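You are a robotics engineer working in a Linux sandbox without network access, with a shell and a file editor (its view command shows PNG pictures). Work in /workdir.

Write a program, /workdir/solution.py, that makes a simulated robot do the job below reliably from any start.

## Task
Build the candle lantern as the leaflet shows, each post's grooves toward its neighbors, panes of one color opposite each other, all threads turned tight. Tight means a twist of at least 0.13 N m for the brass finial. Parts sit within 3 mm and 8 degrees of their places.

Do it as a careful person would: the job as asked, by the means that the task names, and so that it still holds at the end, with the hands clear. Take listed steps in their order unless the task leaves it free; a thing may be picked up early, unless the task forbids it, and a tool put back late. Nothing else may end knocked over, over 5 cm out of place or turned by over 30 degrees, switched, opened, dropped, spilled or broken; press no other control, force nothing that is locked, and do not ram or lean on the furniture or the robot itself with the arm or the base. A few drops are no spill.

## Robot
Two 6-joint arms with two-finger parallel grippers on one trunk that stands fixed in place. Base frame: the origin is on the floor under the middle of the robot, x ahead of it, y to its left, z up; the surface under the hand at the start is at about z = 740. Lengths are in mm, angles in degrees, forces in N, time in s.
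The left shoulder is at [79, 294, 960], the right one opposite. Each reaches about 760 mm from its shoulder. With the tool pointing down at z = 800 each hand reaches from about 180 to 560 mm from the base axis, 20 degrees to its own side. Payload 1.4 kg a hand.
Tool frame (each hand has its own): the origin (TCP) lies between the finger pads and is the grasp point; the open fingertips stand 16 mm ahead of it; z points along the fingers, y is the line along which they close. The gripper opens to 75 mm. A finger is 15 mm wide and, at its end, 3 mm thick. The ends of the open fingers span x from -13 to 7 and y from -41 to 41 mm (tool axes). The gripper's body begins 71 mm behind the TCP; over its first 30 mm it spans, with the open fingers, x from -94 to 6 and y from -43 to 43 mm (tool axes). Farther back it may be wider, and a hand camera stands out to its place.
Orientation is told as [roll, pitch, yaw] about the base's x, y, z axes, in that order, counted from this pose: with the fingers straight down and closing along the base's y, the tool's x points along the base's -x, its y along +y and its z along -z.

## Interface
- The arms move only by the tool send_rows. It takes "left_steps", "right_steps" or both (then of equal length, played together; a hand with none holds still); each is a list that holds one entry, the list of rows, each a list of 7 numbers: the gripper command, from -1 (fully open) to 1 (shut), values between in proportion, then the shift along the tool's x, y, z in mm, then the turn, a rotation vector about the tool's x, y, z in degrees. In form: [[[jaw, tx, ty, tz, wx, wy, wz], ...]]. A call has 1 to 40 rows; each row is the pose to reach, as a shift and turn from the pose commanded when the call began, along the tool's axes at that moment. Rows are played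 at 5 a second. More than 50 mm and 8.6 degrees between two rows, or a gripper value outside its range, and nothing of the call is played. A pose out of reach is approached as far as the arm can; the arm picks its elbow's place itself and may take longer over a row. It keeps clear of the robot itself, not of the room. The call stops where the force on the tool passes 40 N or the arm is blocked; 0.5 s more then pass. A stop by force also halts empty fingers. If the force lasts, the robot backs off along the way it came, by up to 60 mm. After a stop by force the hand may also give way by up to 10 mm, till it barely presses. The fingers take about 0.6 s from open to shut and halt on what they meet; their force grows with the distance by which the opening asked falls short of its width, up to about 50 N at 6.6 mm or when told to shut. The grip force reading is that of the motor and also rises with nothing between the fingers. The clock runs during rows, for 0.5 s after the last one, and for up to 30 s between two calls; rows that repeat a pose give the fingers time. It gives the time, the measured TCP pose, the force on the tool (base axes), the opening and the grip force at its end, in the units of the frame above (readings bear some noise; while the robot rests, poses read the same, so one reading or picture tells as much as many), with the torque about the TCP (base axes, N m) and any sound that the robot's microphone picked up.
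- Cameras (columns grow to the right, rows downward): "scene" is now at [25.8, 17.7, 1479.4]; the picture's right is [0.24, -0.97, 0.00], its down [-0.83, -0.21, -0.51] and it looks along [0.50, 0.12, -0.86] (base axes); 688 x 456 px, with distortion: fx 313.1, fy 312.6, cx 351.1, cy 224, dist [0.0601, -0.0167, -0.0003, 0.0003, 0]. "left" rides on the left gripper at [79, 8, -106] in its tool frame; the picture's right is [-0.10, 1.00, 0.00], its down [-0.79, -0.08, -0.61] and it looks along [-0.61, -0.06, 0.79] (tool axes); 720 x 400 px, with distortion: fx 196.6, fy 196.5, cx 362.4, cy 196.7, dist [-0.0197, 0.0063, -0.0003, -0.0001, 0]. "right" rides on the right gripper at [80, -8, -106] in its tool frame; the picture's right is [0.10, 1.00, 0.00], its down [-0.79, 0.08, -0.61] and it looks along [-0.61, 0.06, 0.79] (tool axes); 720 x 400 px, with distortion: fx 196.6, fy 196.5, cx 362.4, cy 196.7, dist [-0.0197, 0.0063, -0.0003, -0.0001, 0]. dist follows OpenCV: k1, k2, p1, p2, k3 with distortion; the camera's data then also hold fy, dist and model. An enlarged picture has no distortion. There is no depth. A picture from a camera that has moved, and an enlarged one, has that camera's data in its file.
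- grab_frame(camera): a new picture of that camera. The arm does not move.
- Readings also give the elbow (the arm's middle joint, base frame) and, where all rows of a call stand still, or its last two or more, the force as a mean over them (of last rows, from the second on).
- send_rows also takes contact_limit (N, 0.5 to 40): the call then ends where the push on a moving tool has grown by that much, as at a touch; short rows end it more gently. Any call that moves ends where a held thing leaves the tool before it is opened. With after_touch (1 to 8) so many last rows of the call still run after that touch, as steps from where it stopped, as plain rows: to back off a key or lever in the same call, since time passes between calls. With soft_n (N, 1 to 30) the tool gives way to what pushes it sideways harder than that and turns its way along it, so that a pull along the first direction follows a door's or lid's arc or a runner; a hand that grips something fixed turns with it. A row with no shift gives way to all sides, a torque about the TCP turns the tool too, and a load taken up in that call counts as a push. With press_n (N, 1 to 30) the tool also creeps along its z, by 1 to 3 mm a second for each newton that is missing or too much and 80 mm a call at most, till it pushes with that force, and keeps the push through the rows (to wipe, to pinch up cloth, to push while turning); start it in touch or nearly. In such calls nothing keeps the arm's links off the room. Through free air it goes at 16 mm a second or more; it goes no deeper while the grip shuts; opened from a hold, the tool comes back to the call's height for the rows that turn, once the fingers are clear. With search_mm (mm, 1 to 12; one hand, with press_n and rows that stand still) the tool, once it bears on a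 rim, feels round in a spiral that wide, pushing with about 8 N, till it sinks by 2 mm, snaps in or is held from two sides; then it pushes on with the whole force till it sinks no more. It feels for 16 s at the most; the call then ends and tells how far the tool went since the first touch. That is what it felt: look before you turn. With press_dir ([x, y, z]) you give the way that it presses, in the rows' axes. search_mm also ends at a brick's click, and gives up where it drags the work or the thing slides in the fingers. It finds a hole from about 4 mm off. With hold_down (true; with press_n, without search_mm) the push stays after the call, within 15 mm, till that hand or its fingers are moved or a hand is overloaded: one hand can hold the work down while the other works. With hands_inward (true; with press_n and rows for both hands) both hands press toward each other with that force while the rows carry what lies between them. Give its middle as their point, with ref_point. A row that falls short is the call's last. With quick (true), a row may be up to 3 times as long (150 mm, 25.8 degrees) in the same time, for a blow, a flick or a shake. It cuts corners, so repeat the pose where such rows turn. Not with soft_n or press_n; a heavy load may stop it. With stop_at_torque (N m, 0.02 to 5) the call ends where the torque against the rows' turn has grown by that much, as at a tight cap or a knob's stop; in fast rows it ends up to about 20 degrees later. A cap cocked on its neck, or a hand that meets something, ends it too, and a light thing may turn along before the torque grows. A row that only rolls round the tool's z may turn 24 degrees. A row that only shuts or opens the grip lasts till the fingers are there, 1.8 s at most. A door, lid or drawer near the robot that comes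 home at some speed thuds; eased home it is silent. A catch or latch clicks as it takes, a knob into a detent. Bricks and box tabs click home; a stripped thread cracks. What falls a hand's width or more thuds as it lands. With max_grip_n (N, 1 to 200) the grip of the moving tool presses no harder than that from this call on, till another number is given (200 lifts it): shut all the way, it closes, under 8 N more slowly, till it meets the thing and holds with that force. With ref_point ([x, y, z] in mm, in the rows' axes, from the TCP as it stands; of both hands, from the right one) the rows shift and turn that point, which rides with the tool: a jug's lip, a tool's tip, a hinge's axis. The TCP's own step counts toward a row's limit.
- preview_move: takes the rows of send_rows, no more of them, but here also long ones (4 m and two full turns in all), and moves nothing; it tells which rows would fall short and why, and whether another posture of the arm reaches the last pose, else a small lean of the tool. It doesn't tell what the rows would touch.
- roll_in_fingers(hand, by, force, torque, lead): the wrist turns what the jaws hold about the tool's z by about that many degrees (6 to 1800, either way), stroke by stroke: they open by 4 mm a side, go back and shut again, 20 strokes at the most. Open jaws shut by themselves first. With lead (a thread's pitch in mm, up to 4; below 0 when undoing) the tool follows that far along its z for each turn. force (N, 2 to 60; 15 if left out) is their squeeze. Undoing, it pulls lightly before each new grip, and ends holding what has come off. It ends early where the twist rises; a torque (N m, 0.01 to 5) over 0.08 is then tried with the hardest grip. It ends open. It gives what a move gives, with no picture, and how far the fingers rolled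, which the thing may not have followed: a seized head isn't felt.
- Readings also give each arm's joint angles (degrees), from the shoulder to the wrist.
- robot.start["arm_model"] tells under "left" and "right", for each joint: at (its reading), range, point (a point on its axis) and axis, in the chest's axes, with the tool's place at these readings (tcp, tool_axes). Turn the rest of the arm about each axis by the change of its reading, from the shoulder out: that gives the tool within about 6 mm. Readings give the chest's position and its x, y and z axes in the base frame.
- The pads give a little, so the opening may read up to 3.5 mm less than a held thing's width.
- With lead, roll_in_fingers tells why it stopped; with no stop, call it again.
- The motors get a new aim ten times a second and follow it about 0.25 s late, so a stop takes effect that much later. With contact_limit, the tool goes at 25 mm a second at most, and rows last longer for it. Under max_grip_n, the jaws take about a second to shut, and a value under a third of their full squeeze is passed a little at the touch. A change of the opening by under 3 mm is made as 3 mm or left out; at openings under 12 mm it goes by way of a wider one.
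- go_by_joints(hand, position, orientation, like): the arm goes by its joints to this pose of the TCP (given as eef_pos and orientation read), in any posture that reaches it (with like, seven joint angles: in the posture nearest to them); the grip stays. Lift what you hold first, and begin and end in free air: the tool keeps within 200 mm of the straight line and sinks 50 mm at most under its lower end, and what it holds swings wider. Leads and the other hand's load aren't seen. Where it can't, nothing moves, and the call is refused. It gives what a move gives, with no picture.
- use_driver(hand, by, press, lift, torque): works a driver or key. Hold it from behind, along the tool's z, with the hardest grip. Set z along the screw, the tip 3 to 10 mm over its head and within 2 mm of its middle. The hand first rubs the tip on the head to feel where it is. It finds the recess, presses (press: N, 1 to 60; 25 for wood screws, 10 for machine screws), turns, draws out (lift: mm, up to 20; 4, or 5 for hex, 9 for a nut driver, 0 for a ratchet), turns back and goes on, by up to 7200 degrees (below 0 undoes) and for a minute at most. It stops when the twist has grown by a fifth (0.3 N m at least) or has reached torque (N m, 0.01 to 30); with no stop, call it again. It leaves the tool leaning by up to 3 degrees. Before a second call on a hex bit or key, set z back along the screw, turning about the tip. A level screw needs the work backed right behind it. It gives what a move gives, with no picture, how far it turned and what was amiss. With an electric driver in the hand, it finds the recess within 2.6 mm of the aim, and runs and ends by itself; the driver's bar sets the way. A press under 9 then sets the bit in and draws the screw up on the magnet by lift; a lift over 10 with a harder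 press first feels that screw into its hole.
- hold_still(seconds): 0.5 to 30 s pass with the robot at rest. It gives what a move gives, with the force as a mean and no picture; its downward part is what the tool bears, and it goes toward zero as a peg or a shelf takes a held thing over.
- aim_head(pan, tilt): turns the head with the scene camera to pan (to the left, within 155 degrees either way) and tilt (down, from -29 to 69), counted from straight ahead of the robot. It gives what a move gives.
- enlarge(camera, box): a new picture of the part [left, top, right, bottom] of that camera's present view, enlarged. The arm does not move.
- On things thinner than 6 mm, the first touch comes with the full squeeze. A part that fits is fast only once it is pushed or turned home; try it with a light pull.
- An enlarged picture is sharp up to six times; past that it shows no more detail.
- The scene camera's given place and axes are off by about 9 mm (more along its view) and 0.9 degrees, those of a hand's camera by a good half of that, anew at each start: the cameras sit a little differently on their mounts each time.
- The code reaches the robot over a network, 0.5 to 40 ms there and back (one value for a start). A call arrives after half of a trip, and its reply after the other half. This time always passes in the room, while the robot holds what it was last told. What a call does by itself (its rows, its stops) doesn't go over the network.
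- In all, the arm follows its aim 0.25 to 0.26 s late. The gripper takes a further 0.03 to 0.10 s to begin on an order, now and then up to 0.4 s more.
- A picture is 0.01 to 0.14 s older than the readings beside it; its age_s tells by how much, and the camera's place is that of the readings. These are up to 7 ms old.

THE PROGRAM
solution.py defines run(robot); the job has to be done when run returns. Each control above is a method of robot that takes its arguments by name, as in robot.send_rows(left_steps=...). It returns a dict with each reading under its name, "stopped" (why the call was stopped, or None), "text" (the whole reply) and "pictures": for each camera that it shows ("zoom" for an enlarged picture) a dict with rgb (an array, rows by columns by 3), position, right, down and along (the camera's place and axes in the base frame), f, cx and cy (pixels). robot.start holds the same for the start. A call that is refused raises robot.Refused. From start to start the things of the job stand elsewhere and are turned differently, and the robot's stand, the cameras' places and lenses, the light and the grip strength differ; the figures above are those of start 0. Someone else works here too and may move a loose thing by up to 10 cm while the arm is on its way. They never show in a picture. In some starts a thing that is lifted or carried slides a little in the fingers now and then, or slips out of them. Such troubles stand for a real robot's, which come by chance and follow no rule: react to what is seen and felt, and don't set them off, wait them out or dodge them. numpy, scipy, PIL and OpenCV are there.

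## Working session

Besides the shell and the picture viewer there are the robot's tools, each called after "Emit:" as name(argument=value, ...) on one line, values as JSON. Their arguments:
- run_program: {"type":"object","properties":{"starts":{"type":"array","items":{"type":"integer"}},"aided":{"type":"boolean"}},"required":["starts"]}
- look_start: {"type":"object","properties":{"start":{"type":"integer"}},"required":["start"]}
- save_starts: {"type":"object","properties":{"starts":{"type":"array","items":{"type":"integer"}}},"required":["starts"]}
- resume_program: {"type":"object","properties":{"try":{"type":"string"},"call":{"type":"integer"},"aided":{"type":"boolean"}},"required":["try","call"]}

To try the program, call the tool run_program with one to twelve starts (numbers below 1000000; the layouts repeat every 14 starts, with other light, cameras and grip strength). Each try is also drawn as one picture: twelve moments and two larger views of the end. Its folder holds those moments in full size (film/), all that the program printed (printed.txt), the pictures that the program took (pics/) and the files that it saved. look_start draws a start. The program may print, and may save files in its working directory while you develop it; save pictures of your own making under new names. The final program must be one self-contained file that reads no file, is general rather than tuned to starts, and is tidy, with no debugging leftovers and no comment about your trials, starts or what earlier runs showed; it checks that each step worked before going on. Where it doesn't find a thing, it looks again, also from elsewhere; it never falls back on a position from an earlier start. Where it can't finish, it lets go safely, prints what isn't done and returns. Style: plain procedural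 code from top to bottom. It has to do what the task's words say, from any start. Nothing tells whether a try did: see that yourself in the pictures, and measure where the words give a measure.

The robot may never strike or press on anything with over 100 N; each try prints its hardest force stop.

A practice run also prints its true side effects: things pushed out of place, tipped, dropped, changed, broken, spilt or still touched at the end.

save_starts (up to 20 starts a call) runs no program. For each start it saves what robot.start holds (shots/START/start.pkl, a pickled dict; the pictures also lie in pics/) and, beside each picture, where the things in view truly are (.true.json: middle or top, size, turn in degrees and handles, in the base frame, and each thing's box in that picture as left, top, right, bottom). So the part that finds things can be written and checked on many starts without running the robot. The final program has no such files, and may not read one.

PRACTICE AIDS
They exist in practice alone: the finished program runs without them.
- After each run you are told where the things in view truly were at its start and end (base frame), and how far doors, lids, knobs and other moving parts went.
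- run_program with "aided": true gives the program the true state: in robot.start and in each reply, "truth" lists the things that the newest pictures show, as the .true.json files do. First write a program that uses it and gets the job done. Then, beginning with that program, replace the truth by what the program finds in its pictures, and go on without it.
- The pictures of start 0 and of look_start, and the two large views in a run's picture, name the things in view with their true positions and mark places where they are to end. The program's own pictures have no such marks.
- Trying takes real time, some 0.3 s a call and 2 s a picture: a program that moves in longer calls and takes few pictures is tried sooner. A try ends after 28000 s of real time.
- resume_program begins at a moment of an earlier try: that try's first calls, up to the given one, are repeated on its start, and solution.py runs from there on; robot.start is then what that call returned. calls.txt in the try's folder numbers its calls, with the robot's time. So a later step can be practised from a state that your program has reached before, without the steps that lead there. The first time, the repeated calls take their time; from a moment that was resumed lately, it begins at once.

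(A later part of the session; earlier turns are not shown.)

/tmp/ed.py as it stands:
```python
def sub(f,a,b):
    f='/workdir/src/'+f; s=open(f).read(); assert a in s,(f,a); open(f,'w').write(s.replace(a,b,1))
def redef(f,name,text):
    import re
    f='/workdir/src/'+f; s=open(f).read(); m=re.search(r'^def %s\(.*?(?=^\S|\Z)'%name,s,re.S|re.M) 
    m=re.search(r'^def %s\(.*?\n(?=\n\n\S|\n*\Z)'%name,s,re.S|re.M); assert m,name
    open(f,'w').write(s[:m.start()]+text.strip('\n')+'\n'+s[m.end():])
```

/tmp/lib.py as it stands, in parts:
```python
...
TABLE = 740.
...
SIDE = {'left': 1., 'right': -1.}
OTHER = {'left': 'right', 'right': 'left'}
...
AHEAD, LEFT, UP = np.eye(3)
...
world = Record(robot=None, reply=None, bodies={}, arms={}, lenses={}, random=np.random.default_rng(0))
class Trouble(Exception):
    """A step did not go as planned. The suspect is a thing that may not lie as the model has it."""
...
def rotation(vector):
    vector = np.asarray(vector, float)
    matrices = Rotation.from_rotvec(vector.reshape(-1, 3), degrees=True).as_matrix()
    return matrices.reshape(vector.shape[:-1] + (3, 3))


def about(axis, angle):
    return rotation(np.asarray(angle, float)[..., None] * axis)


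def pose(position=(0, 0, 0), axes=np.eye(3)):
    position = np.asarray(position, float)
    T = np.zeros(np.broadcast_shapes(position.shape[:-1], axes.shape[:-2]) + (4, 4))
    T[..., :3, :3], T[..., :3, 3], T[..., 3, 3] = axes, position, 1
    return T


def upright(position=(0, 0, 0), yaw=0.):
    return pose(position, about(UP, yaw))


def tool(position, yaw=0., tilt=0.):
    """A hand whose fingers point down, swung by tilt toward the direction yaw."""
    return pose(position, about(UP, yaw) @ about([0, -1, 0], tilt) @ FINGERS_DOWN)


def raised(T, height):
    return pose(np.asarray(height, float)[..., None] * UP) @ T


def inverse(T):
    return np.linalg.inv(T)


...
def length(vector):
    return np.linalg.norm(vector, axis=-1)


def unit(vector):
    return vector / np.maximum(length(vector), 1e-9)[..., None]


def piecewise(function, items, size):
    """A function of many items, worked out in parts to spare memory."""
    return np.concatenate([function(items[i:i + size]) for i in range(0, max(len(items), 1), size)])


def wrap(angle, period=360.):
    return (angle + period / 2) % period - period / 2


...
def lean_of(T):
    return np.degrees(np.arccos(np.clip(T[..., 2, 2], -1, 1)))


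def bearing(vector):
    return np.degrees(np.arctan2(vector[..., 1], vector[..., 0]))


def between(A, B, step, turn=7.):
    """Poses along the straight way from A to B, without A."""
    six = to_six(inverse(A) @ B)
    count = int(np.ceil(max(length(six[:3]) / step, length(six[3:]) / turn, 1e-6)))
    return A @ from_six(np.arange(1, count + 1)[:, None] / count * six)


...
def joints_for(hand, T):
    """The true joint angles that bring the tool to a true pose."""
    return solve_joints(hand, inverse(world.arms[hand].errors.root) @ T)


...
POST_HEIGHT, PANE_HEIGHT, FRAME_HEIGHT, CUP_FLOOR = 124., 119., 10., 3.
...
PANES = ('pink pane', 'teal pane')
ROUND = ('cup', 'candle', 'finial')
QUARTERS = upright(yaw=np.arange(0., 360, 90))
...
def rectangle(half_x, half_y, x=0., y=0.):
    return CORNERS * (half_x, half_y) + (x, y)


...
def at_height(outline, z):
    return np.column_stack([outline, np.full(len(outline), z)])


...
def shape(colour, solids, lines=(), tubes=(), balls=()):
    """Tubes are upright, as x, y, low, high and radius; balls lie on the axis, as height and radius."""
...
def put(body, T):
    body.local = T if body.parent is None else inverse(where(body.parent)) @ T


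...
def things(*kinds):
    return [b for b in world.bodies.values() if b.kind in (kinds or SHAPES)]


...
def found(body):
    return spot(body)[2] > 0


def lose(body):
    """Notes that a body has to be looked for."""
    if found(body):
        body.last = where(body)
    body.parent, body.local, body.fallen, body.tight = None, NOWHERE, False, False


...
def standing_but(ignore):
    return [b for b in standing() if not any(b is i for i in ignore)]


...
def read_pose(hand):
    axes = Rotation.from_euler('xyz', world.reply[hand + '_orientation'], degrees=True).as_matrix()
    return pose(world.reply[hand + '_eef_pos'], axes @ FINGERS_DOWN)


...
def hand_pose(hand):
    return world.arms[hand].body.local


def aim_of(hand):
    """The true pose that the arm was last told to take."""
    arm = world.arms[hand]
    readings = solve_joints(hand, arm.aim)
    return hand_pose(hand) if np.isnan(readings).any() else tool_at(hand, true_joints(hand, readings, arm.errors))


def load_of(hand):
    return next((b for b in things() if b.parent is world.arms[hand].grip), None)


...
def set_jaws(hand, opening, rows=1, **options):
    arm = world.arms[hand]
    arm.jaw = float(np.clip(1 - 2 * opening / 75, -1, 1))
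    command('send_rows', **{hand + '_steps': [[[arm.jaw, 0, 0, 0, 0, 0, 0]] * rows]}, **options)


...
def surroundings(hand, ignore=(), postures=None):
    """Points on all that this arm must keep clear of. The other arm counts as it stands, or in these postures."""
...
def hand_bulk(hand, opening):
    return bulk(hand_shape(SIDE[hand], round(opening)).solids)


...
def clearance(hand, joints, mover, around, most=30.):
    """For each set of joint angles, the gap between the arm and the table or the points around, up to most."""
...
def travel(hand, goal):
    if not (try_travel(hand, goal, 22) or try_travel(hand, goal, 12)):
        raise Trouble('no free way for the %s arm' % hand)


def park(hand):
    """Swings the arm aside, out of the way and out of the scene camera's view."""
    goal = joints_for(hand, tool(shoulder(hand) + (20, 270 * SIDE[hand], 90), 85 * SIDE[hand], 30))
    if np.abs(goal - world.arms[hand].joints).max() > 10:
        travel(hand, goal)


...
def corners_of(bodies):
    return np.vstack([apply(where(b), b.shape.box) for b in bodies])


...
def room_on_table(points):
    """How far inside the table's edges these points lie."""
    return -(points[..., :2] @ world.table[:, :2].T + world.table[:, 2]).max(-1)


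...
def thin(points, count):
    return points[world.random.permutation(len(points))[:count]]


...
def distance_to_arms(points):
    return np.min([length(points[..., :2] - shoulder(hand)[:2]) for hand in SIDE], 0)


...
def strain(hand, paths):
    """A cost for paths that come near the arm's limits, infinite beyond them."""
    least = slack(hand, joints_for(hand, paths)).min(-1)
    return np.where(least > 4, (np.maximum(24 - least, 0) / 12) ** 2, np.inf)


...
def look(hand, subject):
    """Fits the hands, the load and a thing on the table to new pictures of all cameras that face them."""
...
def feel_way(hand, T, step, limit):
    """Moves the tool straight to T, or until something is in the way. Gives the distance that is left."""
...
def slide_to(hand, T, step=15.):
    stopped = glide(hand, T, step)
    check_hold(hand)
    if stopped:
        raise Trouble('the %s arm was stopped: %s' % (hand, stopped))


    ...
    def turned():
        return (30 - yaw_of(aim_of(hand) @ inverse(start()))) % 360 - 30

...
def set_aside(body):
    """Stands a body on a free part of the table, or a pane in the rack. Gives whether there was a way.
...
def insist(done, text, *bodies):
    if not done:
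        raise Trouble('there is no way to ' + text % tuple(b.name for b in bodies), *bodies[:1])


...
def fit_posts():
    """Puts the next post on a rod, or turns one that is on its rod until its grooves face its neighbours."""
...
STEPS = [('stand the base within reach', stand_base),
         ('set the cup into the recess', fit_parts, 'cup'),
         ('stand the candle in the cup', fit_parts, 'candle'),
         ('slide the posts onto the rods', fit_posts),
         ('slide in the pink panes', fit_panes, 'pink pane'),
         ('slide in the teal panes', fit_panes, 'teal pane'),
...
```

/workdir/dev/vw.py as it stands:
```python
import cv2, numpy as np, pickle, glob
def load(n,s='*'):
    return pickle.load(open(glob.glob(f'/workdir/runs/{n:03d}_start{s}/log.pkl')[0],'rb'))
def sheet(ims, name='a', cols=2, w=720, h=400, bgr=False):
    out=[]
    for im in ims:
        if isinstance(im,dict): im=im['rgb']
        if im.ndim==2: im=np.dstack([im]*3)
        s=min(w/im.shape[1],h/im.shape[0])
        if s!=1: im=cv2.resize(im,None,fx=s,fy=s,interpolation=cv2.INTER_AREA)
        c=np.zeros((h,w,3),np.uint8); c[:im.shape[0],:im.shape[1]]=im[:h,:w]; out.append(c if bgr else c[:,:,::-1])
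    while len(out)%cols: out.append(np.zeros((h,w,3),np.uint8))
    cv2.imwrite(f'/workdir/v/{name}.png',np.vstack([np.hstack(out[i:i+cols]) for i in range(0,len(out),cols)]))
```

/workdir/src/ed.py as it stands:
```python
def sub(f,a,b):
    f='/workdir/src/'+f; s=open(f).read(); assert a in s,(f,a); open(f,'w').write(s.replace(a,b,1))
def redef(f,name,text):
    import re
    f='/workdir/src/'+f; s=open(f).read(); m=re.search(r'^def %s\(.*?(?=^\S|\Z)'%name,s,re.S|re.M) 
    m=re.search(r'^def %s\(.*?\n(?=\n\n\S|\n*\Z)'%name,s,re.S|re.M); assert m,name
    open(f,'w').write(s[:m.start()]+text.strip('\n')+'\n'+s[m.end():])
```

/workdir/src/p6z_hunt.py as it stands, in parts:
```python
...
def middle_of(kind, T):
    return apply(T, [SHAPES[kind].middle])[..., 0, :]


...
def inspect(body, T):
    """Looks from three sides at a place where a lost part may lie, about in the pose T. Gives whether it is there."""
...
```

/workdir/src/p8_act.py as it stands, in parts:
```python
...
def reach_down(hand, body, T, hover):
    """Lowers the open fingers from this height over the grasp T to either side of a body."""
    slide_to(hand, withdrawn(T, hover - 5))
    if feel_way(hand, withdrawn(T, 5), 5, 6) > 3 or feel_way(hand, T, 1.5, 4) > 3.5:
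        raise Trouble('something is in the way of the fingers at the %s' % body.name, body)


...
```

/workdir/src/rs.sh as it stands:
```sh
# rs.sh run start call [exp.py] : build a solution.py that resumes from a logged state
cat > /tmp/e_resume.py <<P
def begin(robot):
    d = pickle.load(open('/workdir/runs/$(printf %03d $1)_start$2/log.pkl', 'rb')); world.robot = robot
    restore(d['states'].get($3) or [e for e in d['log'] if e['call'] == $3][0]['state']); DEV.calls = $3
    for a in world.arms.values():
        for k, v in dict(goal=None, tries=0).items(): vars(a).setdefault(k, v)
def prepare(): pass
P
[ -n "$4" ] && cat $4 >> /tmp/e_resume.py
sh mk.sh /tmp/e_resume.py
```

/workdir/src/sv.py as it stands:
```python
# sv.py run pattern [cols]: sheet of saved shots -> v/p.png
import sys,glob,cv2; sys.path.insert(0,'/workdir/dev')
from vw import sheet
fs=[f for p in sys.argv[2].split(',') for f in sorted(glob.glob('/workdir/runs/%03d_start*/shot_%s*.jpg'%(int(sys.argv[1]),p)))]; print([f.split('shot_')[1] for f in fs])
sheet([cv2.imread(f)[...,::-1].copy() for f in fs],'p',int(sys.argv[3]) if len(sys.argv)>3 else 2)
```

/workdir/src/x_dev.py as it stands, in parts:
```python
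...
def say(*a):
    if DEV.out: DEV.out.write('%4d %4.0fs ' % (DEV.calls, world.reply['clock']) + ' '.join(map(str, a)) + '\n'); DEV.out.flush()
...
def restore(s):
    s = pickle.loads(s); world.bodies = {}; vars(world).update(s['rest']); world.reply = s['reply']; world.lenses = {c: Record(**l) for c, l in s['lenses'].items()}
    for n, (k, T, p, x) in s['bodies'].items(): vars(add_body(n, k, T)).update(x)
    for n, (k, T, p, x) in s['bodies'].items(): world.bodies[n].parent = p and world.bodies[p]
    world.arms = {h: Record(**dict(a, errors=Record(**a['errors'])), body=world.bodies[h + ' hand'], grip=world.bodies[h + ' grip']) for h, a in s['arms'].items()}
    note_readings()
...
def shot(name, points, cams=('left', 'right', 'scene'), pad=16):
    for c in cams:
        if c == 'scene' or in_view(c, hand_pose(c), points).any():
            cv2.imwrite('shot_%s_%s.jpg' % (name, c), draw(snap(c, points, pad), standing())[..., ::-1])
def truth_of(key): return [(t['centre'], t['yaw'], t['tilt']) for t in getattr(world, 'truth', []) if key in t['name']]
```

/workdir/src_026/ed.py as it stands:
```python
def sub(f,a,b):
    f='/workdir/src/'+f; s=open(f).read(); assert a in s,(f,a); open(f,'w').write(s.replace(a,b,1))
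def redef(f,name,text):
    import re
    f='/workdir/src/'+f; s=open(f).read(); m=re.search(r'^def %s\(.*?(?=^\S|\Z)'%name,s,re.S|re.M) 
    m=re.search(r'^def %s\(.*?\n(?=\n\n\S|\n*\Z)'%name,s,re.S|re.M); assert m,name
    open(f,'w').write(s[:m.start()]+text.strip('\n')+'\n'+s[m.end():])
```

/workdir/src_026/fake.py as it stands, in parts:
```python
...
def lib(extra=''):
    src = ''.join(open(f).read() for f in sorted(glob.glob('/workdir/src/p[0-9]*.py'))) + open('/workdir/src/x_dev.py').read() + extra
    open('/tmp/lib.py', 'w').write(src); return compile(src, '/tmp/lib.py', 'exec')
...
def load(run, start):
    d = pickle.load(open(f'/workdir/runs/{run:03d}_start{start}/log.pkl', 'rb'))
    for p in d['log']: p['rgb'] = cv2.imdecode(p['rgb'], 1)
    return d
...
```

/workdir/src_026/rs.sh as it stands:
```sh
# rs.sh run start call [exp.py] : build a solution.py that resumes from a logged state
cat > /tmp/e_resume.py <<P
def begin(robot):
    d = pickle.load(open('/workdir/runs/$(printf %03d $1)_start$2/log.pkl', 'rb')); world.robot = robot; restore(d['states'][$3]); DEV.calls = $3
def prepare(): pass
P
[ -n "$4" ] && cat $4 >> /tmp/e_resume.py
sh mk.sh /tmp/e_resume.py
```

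```bash
cd /workdir/src; cat > p8y_pane.py <<'EOF'
# ---------------------------------------------------------------- raising a pane that lies flat
# Such a pane is too wide for the fingers. It is drawn to a side of the lantern or the rack and tipped up against that.
# Its place on the table is told as x, y and the yaw of its width.

WALLS = {'base': np.concatenate([QUARTERS @ pose((x, 70, 0)) for x in (-30, 0, 30)]),
         'rack': np.concatenate([QUARTERS[1::2] @ pose((x, 55, 0)) for x in (-40, 0, 40)])}
FLAT = pose((0, -PANE_HEIGHT / 2, 2.5), about(AHEAD, -90))
FLAT_POINTS = at_height(np.stack(np.meshgrid(np.linspace(-44, 44, 7), np.linspace(-59, 59, 9)), -1).reshape(-1, 2), 0)
FINGERTIPS = at_height(rectangle(5.5, 2.8, -.5), 16)
WALL_GAP, DRAG_OPENING = 7., 54.


def place_pose(places):
    return upright(places * (1, 1, 0) + TABLE * UP, places[..., 2])


def place_of(T):
    """The place of a pane that lies in the pose T."""
    return np.append(middle_of(PANES[0], T)[:2], bearing(T[:3, 2]) - 90)


def place_steps(starts, ends):
    steps = ends - starts
    steps[..., 2] = wrap(steps[..., 2], 180)
    return steps


def floor_room(bodies):
    """A function for how far points on the table are from these bodies and from the table's edge; negative within them."""
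    taken = np.zeros((1400, 1000), np.uint8)
    for solid in (apply(where(b), s) for b in bodies for s in b.shape.solids):
        cv2.fillConvexPoly(taken, cv2.convexHull((solid[:, :2] + (0, 700)).astype(np.int32)), 1)
    room = cv2.distanceTransform(1 - taken, cv2.DIST_L2, 3) - cv2.distanceTransform(taken, cv2.DIST_L2, 3)

    def at(points):
        x, y = np.moveaxis(np.clip(points[..., :2] + (0, 700), 0, (999, 1399)).astype(int), -1, 0)
        return np.minimum(room[y, x], room_on_table(points) + 15)

    return at


def tipping(wall, axes, angles):
    """Poses of the shut hand, turned as axes, that tip a pane up against a wall. The wall gives way a little."""
    tips, angles = FINGERTIPS @ axes.T, np.radians(angles)
    tip = tips[(tips @ (LEFT + UP)).argmin()]
    height, reach = tip[2] - tips[:, 2].min() + .8, PANE_HEIGHT - 1.8
    points = np.column_stack([0 * angles, reach * np.cos(angles) + (5 - height) * np.sin(angles) - 2 - 4 * np.sin(angles),
                              reach * np.sin(angles) + height * np.cos(angles)])
    return wall @ pose(points - tip, axes)


def tipping_plans(pane):
    """For each wall at which a pane can be tipped up, the best hand and how that is turned."""
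    turns = [(about(AHEAD, -14) @ tool(np.zeros(3), yaw + aside, tilt)[:3, :3], abs(aside) / 40 + tilt / 40)
             for yaw in (0, 180) for aside in (0, 25, -25) for tilt in (0, 15, 30, 45)]
    plans, room = {}, floor_room([b for b in standing_but([pane]) if b.kind not in ROUND + ('frame',)])
    for hand in SIDE:
        mover, around = hand_bulk(hand, 0), surroundings(hand, [pane], [])
        for owner, k, local in [(b, k, local) for b in things(*WALLS) if found(b) for k, local in enumerate(WALLS[b.kind])]:
            wall = where(owner) @ local
            if room(apply(wall, FLAT_POINTS + (0, PANE_HEIGHT / 2 + WALL_GAP, 0))).min() < 2:
                continue
            for axes, cost in turns:
                path = tipping(wall, axes, np.linspace(0, 93, 7))
                path = np.concatenate([raised(pose(20 * wall[:3, 1]) @ path[0], np.array([50, 3])), path[1:], raised(path[-1:], 40)])
                cost += strain(hand, path) + .5 * (owner.kind == 'rack')
                best = plans.get((owner.name, k))
                if cost < (best.cost if best else np.inf):
                    gap = clearance(hand, joints_for(hand, path), mover, around, 12).min()
                    cost += (12 - gap) ** 2 / 100 if gap > 1 else np.inf
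                    if cost < (best.cost if best else np.inf):
                        place = place_of(wall @ pose((0, PANE_HEIGHT / 2 + WALL_GAP, 0)) @ FLAT)
                        plans[owner.name, k] = Record(hand=hand, axes=axes, owner=owner, wall=local, place=place, cost=cost)
    return list(plans.values())


def drag_route(pane, plans):
    """The plan whose wall is easiest to get a pane to, and the places on the way there. Light things may be pushed aside."""
    others = standing_but([pane])
    firm, light = (floor_room([b for b in others if (b.kind in ROUND + ('frame',)) == lightness]) for lightness in (False, True))

    def hindrance(places):
        points = apply(place_pose(places), FLAT_POINTS)
        far = np.maximum(distance_to_arms(places) - 520, 0) + np.maximum(250 - places[..., 0], 0)
        return 1 + np.maximum(5 - firm(points), 0).sum(-1) / 2 + 4 * (light(points) < 6).any(-1) + far / 30

    start = place_of(where(pane))
    nodes = np.vstack([start + world.random.normal(0, spread, (1500, 3)) for spread in (15, 50, 150)])
    nodes = thin(nodes[hindrance(nodes) < hindrance(start) + 5], 400)
    nodes = np.vstack([start, *(plan.place for plan in plans), nodes])
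    steps = place_steps(nodes[:, None], nodes)
    i, j = np.nonzero(np.triu(length(steps) < 130, 1))
    ways = nodes[i, None] + steps[i, j, None] * np.linspace(.05, .95, 9)[:, None]
    costs = np.zeros((len(nodes),) * 2)
    costs[i, j] = 60 + length(steps[i, j]) * piecewise(hindrance, ways, 500).mean(-1)
    distance, before = dijkstra(costs, False, 0, return_predecessors=True)
    way = [1 + np.argmin([distance[1 + k] + 100 * plan.cost for k, plan in enumerate(plans)])]
    while before[way[-1]] > 0:
        way.append(before[way[-1]])
    return plans[way[0] - 1], nodes[way[::-1]]


def drag_poses(pane, grasps, step):
    """For grasps that are given in the frame of a pane's place, the hand's poses while the pane moves by this step."""
    start = place_of(where(pane))
    shares = np.linspace(0, 1, 2 + int(length(step * (1, 1, 2)) / 9))[:, None]
    return place_pose(start + step * shares) @ grasps[..., None, :, :]


def plan_drag(pane, step):
    """The hand, and its pose in the frame of a pane's place, with both fingertips on the pane to move it by this step."""
    T, best = inverse(place_pose(place_of(where(pane)))) @ where(pane), None
    face = T[:3, 1] * np.sign(T[2, 1])
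    level = rotation(unit(np.cross(UP, face)) * np.degrees(np.arccos(min(face[2], 1))))
    options = [(pose(apply(T, [(0, 0, z)])[0] + 2.5 * face, level) @ tool(np.zeros(3), yaw, tilt) @ pose((-5, 0, -16)),
                tilt / 40 + abs(z - PANE_HEIGHT / 2) / 30 + T[2, 2] * z / 4)
               for z in (35, 60, 85) for yaw in ALL_ROUND for tilt in (8, 25, 40, 55)]
    grasps, costs = map(np.array, zip(*options))
    paths = drag_poses(pane, grasps, step)
    paths = np.concatenate([raised(paths[:, :1], 50), paths[:, ::3], paths[:, -1:], raised(paths[:, -1:], 50)], 1)
    for hand in SIDE:
        mover, around, totals = hand_bulk(hand, DRAG_OPENING), surroundings(hand, [pane], []), costs + strain(hand, paths)
        for g in np.argsort(totals):
            if totals[g] >= (best.cost if best else np.inf):
                break
            gap = clearance(hand, joints_for(hand, raised(paths[g], 3)), mover, around, 10).min()
            if gap > 2 and totals[g] + (10 - gap) / 5 < (best.cost if best else np.inf):
                best = Record(hand=hand, grasp=grasps[g], cost=totals[g] + (10 - gap) / 5)
    return best


def touch_down(hand, body, T):
    """Lowers the fingertips from above the pose T until they touch. Gives how much higher than T that is."""
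    slide_to(hand, raised(T, 35))
    if feel_way(hand, raised(T, 8), 5, 6) > 3 or feel_way(hand, raised(T, -6), 1.5, 3) > 12:
        raise Trouble('something is in the way of the fingers at the %s' % body.name, body)
    return hand_pose(hand)[2, 3] - T[2, 3]


def drag_pane(pane, place):
    """Draws a pane toward a place with two fingertips, as far as one hand can."""
    for share in (1, .5, .25):
        plan = plan_drag(pane, share * place_steps(place_of(where(pane)), place))
        if plan:
            break
    insist(plan, 'draw the %s along', pane)
    hand = plan.hand
    park(OTHER[hand])
    set_jaws(hand, DRAG_OPENING)
    travel(hand, joints_for(hand, raised(place_pose(place_of(where(pane))) @ plan.grasp, 50)))
    look(hand, pane)
    path = drag_poses(pane, plan.grasp, share * place_steps(place_of(where(pane)), place))
    path = raised(path, touch_down(hand, pane, path[0]))
    start = hand_pose(hand)
    play(hand, joints_for(hand, np.concatenate([path[1:], path[[-1] * 3]])), press_n=4, press_dir=(-aim_of(hand)[2, :3]).tolist())
    put(pane, hand_pose(hand) @ inverse(start) @ where(pane))
    world.arms[hand].aim, world.arms[hand].rests = read_pose(hand), 0
    slide_to(hand, raised(aim_of(hand), 50))
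    find_again(hand, pane)


def find_again(hand, body):
    """Looks at a body that a hand has just pushed."""
    try:
        look(hand, body)
    except Trouble:
        lose(body)
        if not inspect(body, body.last):
            raise


def tip_up(pane, plan):
    """Pushes the far end of a pane with a fingertip: first against the wall, then up until the pane stands."""
    hand = plan.hand

    def path(angles):
        wall = where(plan.owner) @ plan.wall
        return tipping(wall @ pose((middle_of(pane.kind, inverse(wall) @ where(pane))[0], 0, 0)), plan.axes, angles)

    def behind():
        wall = where(plan.owner) @ plan.wall
        return pose((middle_of(pane.kind, inverse(wall) @ where(pane))[1] - PANE_HEIGHT / 2 + 12) * wall[:3, 1]) @ path([0])[0]

    park(OTHER[hand])
    set_jaws(hand, 0, max_grip_n=20)
    travel(hand, joints_for(hand, raised(behind(), 50)))
    look(hand, plan.owner)
    look(hand, pane)
    height = touch_down(hand, pane, behind()) + 1.2
    slide_to(hand, raised(behind(), height))
    way = np.concatenate([between(behind(), path([0])[0], 3), path(np.concatenate([[0, 0, .5, 1.5], np.arange(3, 94, 2.5)]))])
    stopped = play(hand, joints_for(hand, raised(way, height)))
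    slide_to(hand, raised(aim_of(hand), 45), 5)
    wall = where(plan.owner) @ plan.wall
    lose(pane)
    look(hand, plan.owner)
    if stopped or not inspect(pane, where(plan.owner) @ plan.wall @ pose((middle_of(pane.kind, inverse(wall) @ pane.last)[0], 3, 0))):
        raise Trouble('the %s did not stand up' % pane.name)


def raise_pane(pane):
    plans = tipping_plans(pane)
    insist(plans, 'tip up the %s', pane)
    plan, places = drag_route(pane, plans)
    for place in places:
        for _ in range(4):
            miss = place_steps(place_of(where(pane)), place)
            if length(miss[:2]) < 9 and abs(miss[2]) < 7 and lean_of(where(pane)) > 88:
                break
            drag_pane(pane, place)
    tip_up(pane, plan)


EOF
cat > e_pane3.py <<'EOF'
def exp():
    pane = world.bodies['pane 2']
    raise_pane(pane); say('pane', where(pane).round(2), truth_of('teal'))
_play = play
def play(hand, joints, **o):
    if len(joints) > 42 and world.arms[hand].jaw > .99 and not load_of(hand) and getattr(DEV, 'tipping', 0):
        for i in range(0, len(joints), 8):
            r = _play(hand, joints[i:i + 8], **o); say('tip', i, world.arms[hand].force, hand_pose(hand)[:3, 3], aim_of(hand)[:3, 3])
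            if i % 16 == 8: shot('t%02d' % i, corners_of([world.bodies['pane 2'], world.bodies['base']]), ['scene'], 8); say(truth_of('teal'), truth_of('base'))
        return r
    return _play(hand, joints, **o)
MORE = dict(drag_pane=(lambda p, q: (place_of(where(p)), '->', q), lambda r, p, q: (place_of(where(p)), truth_of('teal'))), tip_up=(lambda p, q: (vars(q)['hand'], q.owner.name, q.place, q.cost, setattr(DEV, 'tipping', 1)),), touch_down=(None, lambda r, *a: ('%.1f' % r,)))
STEPS[:] = [('x', exp)]
def persist(step): step()
def clear_hands(): pass
EOF
sh rs.sh 29 84 256 e_pane3.py
cat > t_x.py <<'EOF'
from fake import *
exec(lib())
d=pickle.load(open('/workdir/runs/029_start84/log.pkl','rb')); restore(d['states'][256])
pane=world.bodies['pane 2']; t=time.time(); plans=tipping_plans(pane); print(time.time()-t)
for p in plans: print(p.hand,p.owner.name,p.place,p.cost)
plan,places=drag_route(pane,plans); print(time.time()-t,place_of(where(pane)),places)
print(plan_drag(pane,place_steps(place_of(where(pane)),places[0])),time.time()-t)
EOF
OMP_NUM_THREADS=1 python3 t_x.py
```

```text
0.30581021308898926
left rack [318.5 492.5  36.4] 0.762904710440486
left rack [ 527.   344.2 -143.6] 1.5129047104405093
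left rack [350.7 516.2  36.4] 1.137904710440486
left rack [ 494.8  320.5 -143.6] 1.1898249018714209
left rack [382.9 539.9  36.4] 1.0017211979129668
left rack [ 462.5  296.8 -143.6] 1.1379047104405093
left base [302.7 143.5  -1.2] 0.2629047104404977
right base [ 356.8 -130.8 -181.2] 0.2629047104404977
left base [332.7 142.8  -1.2] 0.26290471044050934
right base [ 326.8 -130.1 -181.2] 0.2629047104404977
left base [362.6 142.2  -1.2] 0.26290471044053265
right base [ 296.8 -129.5 -181.2] 0.2629047104404977
7.698660612106323 [349.8 218.2   0.3] [[362.6 142.2  -1.2]]
namespace(hand='left', grasp=array([[-1. ,  0. ,  0.1,  2.9],
       [ 0. ,  1. ,  0. ,  0.5],
       [-0.1,  0. , -1. , 20.6],
       [ 0. ,  0. ,  0. ,  1. ]]), cost=np.float64(0.22820496311028632)) 7.795339584350586
```

Emit:
resume_program(try="029_start84", call=256, aided=true)

```text
start 84: the program ran to its end; ended at 422 s after 48 calls; force stops 0; side effects: none; picture: runs/031_start84/film.png
truly, at the start (base frame, mm): lantern base middle [500.0, 213.0, 820.0], turned -87.0 degrees; grooved post middle [552.0, 37.0, 814.0], turned -85.0 degrees; grooved post middle [556.0, -13.0, 814.0], turned -85.0 degrees; grooved post middle [561.0, -62.0, 814.0], turned -85.0 degrees; grooved post middle [565.0, -112.0, 814.0], turned -85.0 degrees; candle cup middle [603.0, 373.0, 749.0], turned -162.0 degrees; pillar candle middle [349.0, 234.0, 774.0], turned 71.0 degrees; pink pane middle [370.0, 373.0, 808.0], turned -53.0 degrees; teal pane middle [442.0, 427.0, 808.0], turned -53.0 degrees; pink pane middle [410.0, 403.0, 808.0], turned -53.0 degrees; teal pane middle [482.0, 456.0, 808.0], turned -53.0 degrees; top frame middle [356.0, -18.0, 745.0], turned -120.0 degrees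; brass finial middle [415.0, -203.0, 752.0], turned -11.0 degrees; brass finial middle [615.0, 93.0, 752.0], turned 78.0 degrees; brass finial middle [497.0, -207.0, 752.0], turned 117.0 degrees; brass finial middle [669.0, -161.0, 752.0], turned -103.0 degrees
truly, at the end (base frame, mm): lantern base middle [336.0, 2.0, 820.0], turned -91.0 degrees; grooved post middle [552.0, 37.0, 814.0], turned -85.0 degrees; grooved post middle [556.0, -13.0, 814.0], turned -85.0 degrees; grooved post middle [561.0, -62.0, 814.0], turned -85.0 degrees; grooved post middle [565.0, -112.0, 814.0], turned -85.0 degrees; candle cup middle [336.0, 2.0, 765.0], turned -149.0 degrees; pillar candle middle [336.0, 2.0, 794.0], turned 54.0 degrees; pink pane middle [370.0, 373.0, 808.0], turned -53.0 degrees; teal pane middle [367.0, 132.0, 742.0], turned 0.0 degrees; pink pane middle [410.0, 403.0, 808.0], turned -53.0 degrees; teal pane middle [482.0, 456.0, 808.0], turned -53.0 degrees; top frame middle [412.0, -383.0, 745.0], turned 150.0 degrees; brass finial middle [415.0, -203.0, 752.0], turned -11.0 degrees; brass finial middle [615.0, 93.0, 752.0], turned 78.0 degrees; brass finial middle [497.0, -207.0, 752.0], turned 117.0 degrees; brass finial middle [669.0, -161.0, 752.0], turned -103.0 degrees
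```

```bash
cd /workdir/src; cut -c1-260 ../runs/031_start84/trace.txt; python3 sv.py 31 t 2
```

```text
 256  353s persist exp 
 256  353s drag_pane [349.8 218.2   0.3] -> [362.6 142.2  -1.2]
 261  367s   look l n2 pane 2 0.85/401 drift 1.8/0.1 off 0.4 at [ 350.9  157.9  741.7   -0.9 -126.1 -126.7]
 263  370s   feel_way left 0.0 [-0.3  0.7  0.6]
 264  372s    STOP in row 8 touch  [-0.3  0.6  1.9]
 265  373s    STOP in row 3 touch  [0.1 0.5 3.1]
 265  373s   feel_way left 6.6 [0.1 0.5 3.1]
 265  373s   touch_down 0.6
 270  378s   look l n2 pane 2 0.91/386 drift 1.4/0.2 off 0.0 at [361.   88.1 740.6   1.2 127.2 126.7]
 270  378s   drag_pane [361.9 147.6  -0.9] [([366.0, 146.0, 742.0], 0.0, 90), ([482.0, 456.0, 808.0], -53.0, 2), ([355.0, 214.0, 742.0], 1.0, 90)]
 270  378s tip_up left base [362.6 142.2  -1.2] 0.26290471044053265 None
 275  384s   look l n2 base 0.93/853 drift 0.8/0.1 off 1.2 at [329.6   6.4 740.   -0.   -0.  -91.2]
 278  385s   look l n2 pane 2 0.83/447 drift 1.5/0.2 off 0.5 at [360.3  90.4 741.7   2.2 127.8 126.4]
 280  388s   feel_way left 0.0 [ 0.9 -0.8  1.1]
 281  390s    STOP in row 9 touch  [0.1 0.3 0.4]
 282  391s    STOP in row 3 touch  [-0.6 -0.2  1.8]
 282  391s   feel_way left 5.0 [-0.6 -0.2  1.8]
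 282  391s   touch_down -1.5
 284  394s tip 0 [ 0.9  0.7 -0.8] [353.5 200.8 756.8] [356.5 200.6 756.7]
 285  396s tip 8 [ 0.  -0.4 -0.8] [355.1 198.  772. ] [356.5 196.3 773. ]
 286  396s [([367.0, 132.0, 742.0], 0.0, 90), ([482.0, 456.0, 808.0], -53.0, 2), ([366.0, 133.0, 742.0], 0.0, 90), ([366.0, 146.0, 742.0], 0.0, 90)] [([336.0, 2.0, 820.0], -91.0, 0)]
 287  398s tip 16 [-0.2  0.1  0.2] [354.6 185.5 809.6] [356.2 183.4 811.5]
 288  401s tip 24 [ 0.  -0.4  0.7] [353.5 158.7 841. ] [355.6 158.  843.1]
 289  401s [([367.0, 132.0, 742.0], 0.0, 90), ([482.0, 456.0, 808.0], -53.0, 2), ([366.0, 133.0, 742.0], 0.0, 90)] [([336.0, 2.0, 820.0], -91.0, 0)]
 290  403s tip 32 [-1.4  0.4 -0.3] [353.6 122.9 864.8] [354.9 123.3 864.1]
 291  405s tip 40 [0.1 0.1 0.4] [352.1  83.1 873.3] [354.1  83.4 871.8]
 292  405s [([367.0, 132.0, 742.0], 0.0, 90), ([482.0, 456.0, 808.0], -53.0, 2)] [([336.0, 2.0, 820.0], -91.0, 0)]
 293  406s tip 48 [-0.2 -0.9  1.3] [351.4  73.7 872.6] [353.8  73.2 871.5]
 297  410s   look l n2 base 0.93/1098 drift 0.8/0.0 off 0.7 at [329.5   6.3 740.   -0.   -0.  -91.2]
 299  414s   watch left dist 230 along 0.99
 301  422s   watch right dist 274 along 0.95
 304  422s    likeliest pane 2 3 [1.01, 0.93, 0.65, 0.58] [360. 135. 744.  91.] [361. 135. 743.  88.] [355. 121. 755.  86.]
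 304  422s   recognise pane 2 True [361.  135.8 742.5] lean 90 fallen None score 0.89 TRUE [([367.0, 132.0, 742.0], 0.0, 90)]
 304  422s pane [[  1.   -0.    0.  360.1]
 [ -0.    0.    1.   76.3]
 [ -0.   -1.    0.  742.3]
 [  0.    0.    0.    1. ]] [([367.0, 132.0, 742.0], 0.0, 90), ([482.0, 456.0, 808.0], -53.0, 2)]
 304  422s END real 63 cpu 13 MB 203
['t08_scene.jpg', 't24_scene.jpg', 't40_scene.jpg']
```

View /workdir/v/p.png

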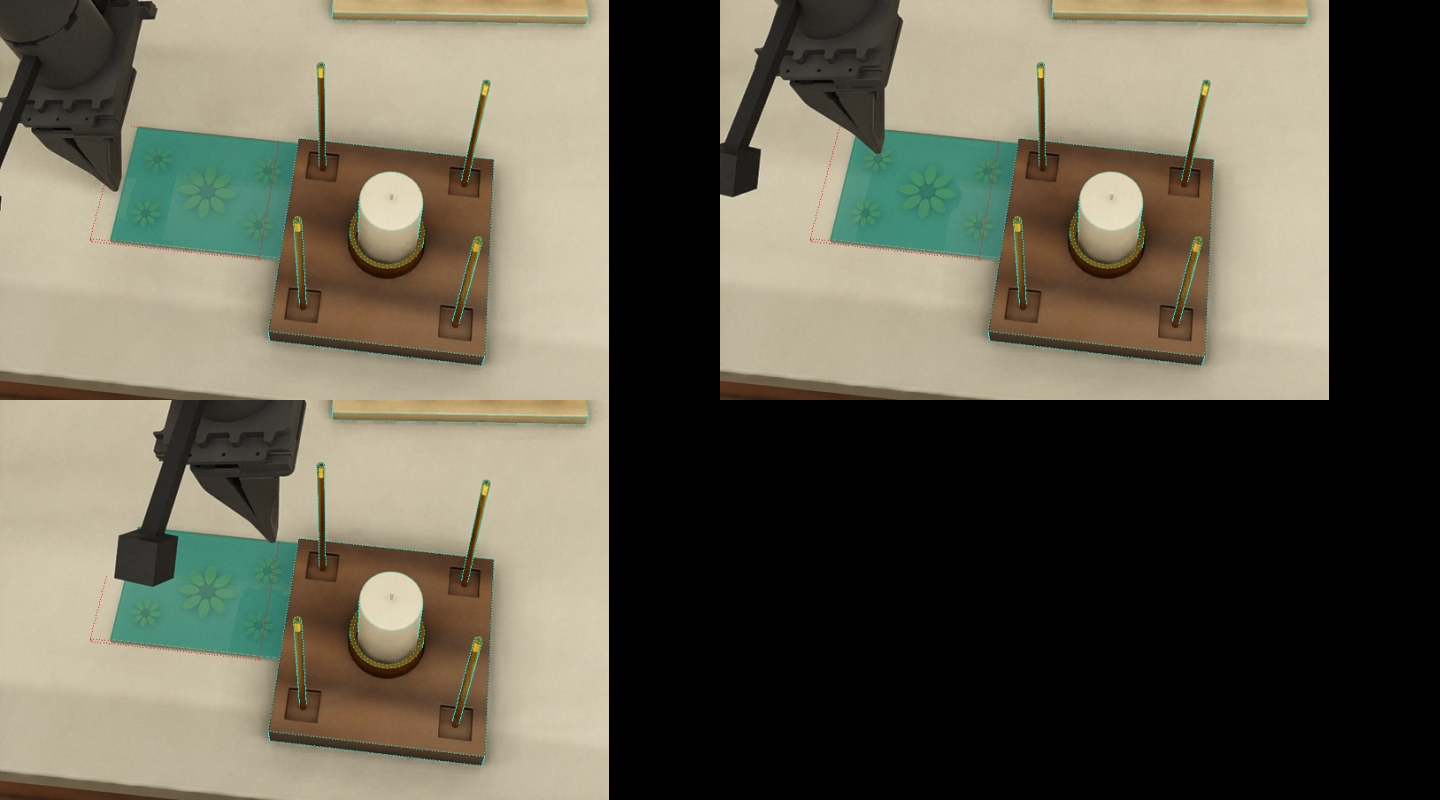

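```bash
cd /workdir/src; python3 - <<'EOF'
from ed import *
sub('p8y_pane.py','''tips[:, 2].min() + .8, PANE_HEIGHT - 1.8''','''tips[:, 2].min() + .8, PANE_HEIGHT - 1 - 2.5 * np.sin(angles)''')
sub('p8y_pane.py','''- 2 - 4 * np.sin(angles),''','''- 7 - 4 * np.sin(angles),''')
EOF
sh rs.sh 29 84 256 e_pane3.py
```

```text
(no output)
```

Emit:
resume_program(try="029_start84", call=256, aided=true)

```text
start 84: the program ran to its end; ended at 421 s after 48 calls; force stops 0; side effects: none; picture: runs/032_start84/film.png
truly, at the start (base frame, mm): lantern base middle [500.0, 213.0, 820.0], turned -87.0 degrees; grooved post middle [552.0, 37.0, 814.0], turned -85.0 degrees; grooved post middle [556.0, -13.0, 814.0], turned -85.0 degrees; grooved post middle [561.0, -62.0, 814.0], turned -85.0 degrees; grooved post middle [565.0, -112.0, 814.0], turned -85.0 degrees; candle cup middle [603.0, 373.0, 749.0], turned -162.0 degrees; pillar candle middle [349.0, 234.0, 774.0], turned 71.0 degrees; pink pane middle [370.0, 373.0, 808.0], turned -53.0 degrees; teal pane middle [442.0, 427.0, 808.0], turned -53.0 degrees; pink pane middle [410.0, 403.0, 808.0], turned -53.0 degrees; teal pane middle [482.0, 456.0, 808.0], turned -53.0 degrees; top frame middle [356.0, -18.0, 745.0], turned -120.0 degrees; brass finial middle [415.0, -203.0, 752.0], turned -11.0 degrees; brass finial middle [615.0, 93.0, 752.0], turned 78.0 degrees; brass finial middle [497.0, -207.0, 752.0], turned 117.0 degrees; brass finial middle [669.0, -161.0, 752.0], turned -103.0 degrees
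truly, at the end (base frame, mm): lantern base middle [336.0, 1.0, 820.0], turned -91.0 degrees; grooved post middle [552.0, 37.0, 814.0], turned -85.0 degrees; grooved post middle [556.0, -13.0, 814.0], turned -85.0 degrees; grooved post middle [561.0, -62.0, 814.0], turned -85.0 degrees; grooved post middle [565.0, -112.0, 814.0], turned -85.0 degrees; candle cup middle [336.0, 1.0, 765.0], turned -149.0 degrees; pillar candle middle [336.0, 0.0, 794.0], turned 54.0 degrees; pink pane middle [370.0, 373.0, 808.0], turned -53.0 degrees; teal pane middle [339.0, 53.0, 788.0], turned 0.0 degrees; pink pane middle [410.0, 403.0, 808.0], turned -53.0 degrees; teal pane middle [482.0, 456.0, 808.0], turned -53.0 degrees; top frame middle [412.0, -383.0, 745.0], turned 150.0 degrees; brass finial middle [415.0, -203.0, 752.0], turned -11.0 degrees; brass finial middle [615.0, 93.0, 752.0], turned 78.0 degrees; brass finial middle [497.0, -207.0, 752.0], turned 117.0 degrees; brass finial middle [669.0, -161.0, 752.0], turned -103.0 degrees
```

```bash
cd /workdir/src; cut -c1-260 ../runs/032_start84/trace.txt | tail -n +10; python3 sv.py 32 t 2
```

```text
 270  378s   drag_pane [332.6 147.   -1. ] [([339.0, 143.0, 742.0], 0.0, 90), ([482.0, 456.0, 808.0], -53.0, 2), ([339.0, 144.0, 742.0], 0.0, 90), ([355.0, 214.0, 742.0], 1.0, 90)]
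 270  378s tip_up left base [332.7 142.8  -1.2] 0.2629047104404977 None
 275  384s   look l n2 base 0.93/915 drift 0.7/0.1 off 1.2 at [329.6   6.4 740.   -0.   -0.  -91.2]
 278  385s   look l n2 pane 2 0.73/447 drift 1.2/0.1 off 0.5 at [ 332.3   88.   742.8   -2.7 -127.8 -126.7]
 280  388s   feel_way left 0.0 [ 0.5 -0.4  1. ]
 281  390s    STOP in row 8 touch  [-0.4  0.3  1.1]
 282  391s    STOP in row 3 touch  [0.  0.5 3. ]
 282  391s   feel_way left 5.6 [0.  0.5 3. ]
 282  391s   touch_down -0.8
 284  394s tip 0 [0.4 3.5 5.6] [326.5 198.5 756.3] [328.5 194.  757.4]
 285  396s tip 8 [ 0.   3.1 -0.4] [326.4 196.8 776.9] [328.5 191.4 778.8]
 286  396s [([339.0, 131.0, 752.0], -1.0, 80), ([482.0, 456.0, 808.0], -53.0, 2), ([339.0, 132.0, 742.0], -1.0, 90), ([339.0, 143.0, 742.0], 0.0, 90)] [([336.0, 2.0, 820.0], -91.0, 0)]
 287  399s tip 16 [1.6 2.5 0.8] [325.7 183.7 814.1] [328.1 176.  816.3]
 288  401s tip 24 [0.2 1.1 0.1] [323.4 153.3 843.8] [327.6 149.  846.2]
 289  401s [([339.0, 109.0, 788.0], -1.0, 37), ([482.0, 456.0, 808.0], -53.0, 2), ([339.0, 125.0, 771.0], -1.0, 61), ([339.0, 131.0, 752.0], -1.0, 80), ([339.0, 132.0, 742.0], -1.0, 90)] [([336.0, 1.0, 820.0], -91.0, 0), ([336.0, 2.0, 820.0], -91.0, 0)]
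 290  403s tip 32 [0.2 0.3 0.2] [324.5 112.8 865. ] [326.8 113.5 865. ]
 291  405s tip 40 [-1.   0.7  0. ] [323.6  73.1 870.7] [326.   73.9 870.7]
 292  405s [([339.0, 53.0, 788.0], 0.0, 37), ([482.0, 456.0, 808.0], -53.0, 2), ([339.0, 59.0, 795.0], 0.0, 23), ([339.0, 88.0, 798.0], -1.0, 15), ([339.0, 109.0, 788.0], -1.0, 37), ([339.0, 125.0, 771.0], -1.0, 61)] [([336.0, 1.0, 820.0], -91.0, 0), ([336.0, 
 293  406s tip 48 [ 0.4  1.1 -0.8] [322.6  68.7 869.3] [325.9  68.8 870.5]
 297  410s   look l n2 base 0.86/1091 drift 1.3/0.1 off 1.8 at [329.5   5.3 740.   -0.   -0.  -91.1]
 299  414s   watch left dist 229 along 1.00
 301  421s   watch right dist 308 along 0.98
 304  421s    likeliest pane 2 3 [1.18, 0.89, 0.71, 0.67] [333.  57. 788. 142.] [337.  55. 790.  40.] [334.  40. 809.  38.]
 304  421s   recognise pane 2 True [333.3  56.8 786.6] lean 37 fallen None score 1.06 TRUE [([339.0, 53.0, 788.0], 0.0, 37)]
 304  421s pane [[ -1.   -0.   -0.  333.6]
 [  0.   -0.8  -0.6  92.7]
 [  0.   -0.6   0.8 739.2]
 [  0.    0.    0.    1. ]] [([339.0, 53.0, 788.0], 0.0, 37), ([482.0, 456.0, 808.0], -53.0, 2)]
 304  421s END real 72 cpu 14 MB 209
['t08_scene.jpg', 't24_scene.jpg', 't40_scene.jpg']
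```

```bash
cd /workdir/src; python3 - <<'EOF'
from ed import *
redef('p8y_pane.py','tipping','''
def tipping(wall, axes, angles, press=7.):
    """Poses of the shut hand, turned as axes, that tip a pane up against a wall. They aim too near the wall by press."""
    tips, angles = FINGERTIPS @ axes.T, np.radians(angles)
    tip = tips[(tips @ (LEFT + UP)).argmin()]
    height, reach = tip[2] - tips[:, 2].min() + .8, PANE_HEIGHT - 1 - 2.5 * np.sin(angles)
    points = np.column_stack([0 * angles, reach * np.cos(angles) + (5 - height) * np.sin(angles) - press,
                              reach * np.sin(angles) + height * np.cos(angles)])
    return wall @ pose(points - tip, axes)
''')
redef('p8y_pane.py','tip_up','''
def tip_up(pane, plan):
    """Pushes the far end of a pane with a fingertip: first against the wall, then up until the pane stands."""
    hand = plan.hand

    def wall():
        T = where(plan.owner) @ plan.wall
        return T @ pose((middle_of(pane.kind, inverse(T) @ where(pane))[0], 0, 0))

    def behind():
        gap = middle_of(pane.kind, inverse(wall()) @ where(pane))[1] - PANE_HEIGHT / 2
        return tipping(wall(), plan.axes, [0], -gap - 7)[0]

    def push(poses):
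        if play(hand, joints_for(hand, raised(poses, height))):
            raise Trouble('the %s cannot be tipped up' % pane.name, pane)

    park(OTHER[hand])
    set_jaws(hand, 0, max_grip_n=20)
    travel(hand, joints_for(hand, raised(behind(), 50)))
    look(hand, plan.owner)
    look(hand, pane)
    height = touch_down(hand, pane, behind()) + 1.2
    arc = tipping(wall(), plan.axes, np.concatenate([[0, 0, .5, 1.5], np.arange(3, 73, 2.5)]))
    push(np.concatenate([behind()[None], between(behind(), arc[0], 3), arc]))
    pane.local = wall() @ pose((0, 2.5, 0), about(AHEAD, -15))
    look(hand, plan.owner)
    push(tipping(wall(), plan.axes, np.arange(78, 92.1, 1), 1))
    slide_to(hand, raised(aim_of(hand), 45), 3)
    pane.local = wall() @ pose((0, 3, 0))
    lose(pane)
    if not inspect(pane, pane.last) or lean_of(where(pane)) > 80:
        raise Trouble('the %s did not stand up' % pane.name)
''')
sub('e_pane3.py','len(joints) > 42','len(joints) > 30')
sub('e_pane3.py',"""truth_of('teal'))
_play""","""truth_of('teal')); shot('u', corners_of([pane, world.bodies['base']]))
    while fit_posts(): pass
_play""")
sub('e_pane3.py',"    while fit_posts(): pass\n","    say(set_aside(pane))\n")
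EOF
sh rs.sh 29 84 256 e_pane3.py
```

```text
(no output)
```

Emit:
resume_program(try="029_start84", call=256, aided=true)

```text
start 84: the program ran to its end; ended at 494 s after 95 calls; force stops 0; side effects: none; picture: runs/033_start84/film.png
truly, at the start (base frame, mm): lantern base middle [500.0, 213.0, 820.0], turned -87.0 degrees; grooved post middle [552.0, 37.0, 814.0], turned -85.0 degrees; grooved post middle [556.0, -13.0, 814.0], turned -85.0 degrees; grooved post middle [561.0, -62.0, 814.0], turned -85.0 degrees; grooved post middle [565.0, -112.0, 814.0], turned -85.0 degrees; candle cup middle [603.0, 373.0, 749.0], turned -162.0 degrees; pillar candle middle [349.0, 234.0, 774.0], turned 71.0 degrees; pink pane middle [370.0, 373.0, 808.0], turned -53.0 degrees; teal pane middle [442.0, 427.0, 808.0], turned -53.0 degrees; pink pane middle [410.0, 403.0, 808.0], turned -53.0 degrees; teal pane middle [482.0, 456.0, 808.0], turned -53.0 degrees; top frame middle [356.0, -18.0, 745.0], turned -120.0 degrees; brass finial middle [415.0, -203.0, 752.0], turned -11.0 degrees; brass finial middle [615.0, 93.0, 752.0], turned 78.0 degrees; brass finial middle [497.0, -207.0, 752.0], turned 117.0 degrees; brass finial middle [669.0, -161.0, 752.0], turned -103.0 degrees
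truly, at the end (base frame, mm): lantern base middle [336.0, 2.0, 820.0], turned -91.0 degrees; grooved post middle [552.0, 37.0, 814.0], turned -85.0 degrees; grooved post middle [556.0, -13.0, 814.0], turned -85.0 degrees; grooved post middle [561.0, -62.0, 814.0], turned -85.0 degrees; grooved post middle [565.0, -112.0, 814.0], turned -85.0 degrees; candle cup middle [336.0, 2.0, 765.0], turned -149.0 degrees; pillar candle middle [336.0, 1.0, 794.0], turned 54.0 degrees; pink pane middle [370.0, 373.0, 808.0], turned -53.0 degrees; teal pane middle [448.0, 431.0, 808.0], turned -53.0 degrees; pink pane middle [410.0, 403.0, 808.0], turned -53.0 degrees; teal pane middle [482.0, 456.0, 808.0], turned -53.0 degrees; top frame middle [412.0, -383.0, 745.0], turned 150.0 degrees; brass finial middle [497.0, -207.0, 752.0], turned 117.0 degrees; brass finial middle [669.0, -161.0, 752.0], turned -103.0 degrees; pane holder middle [426.0, 415.0, 754.0], turned -53.0 degrees; post holder middle [559.0, -37.0, 756.0], turned -85.0 degrees
Giving up: the pane 2 is not where it was. Not done: x.
```

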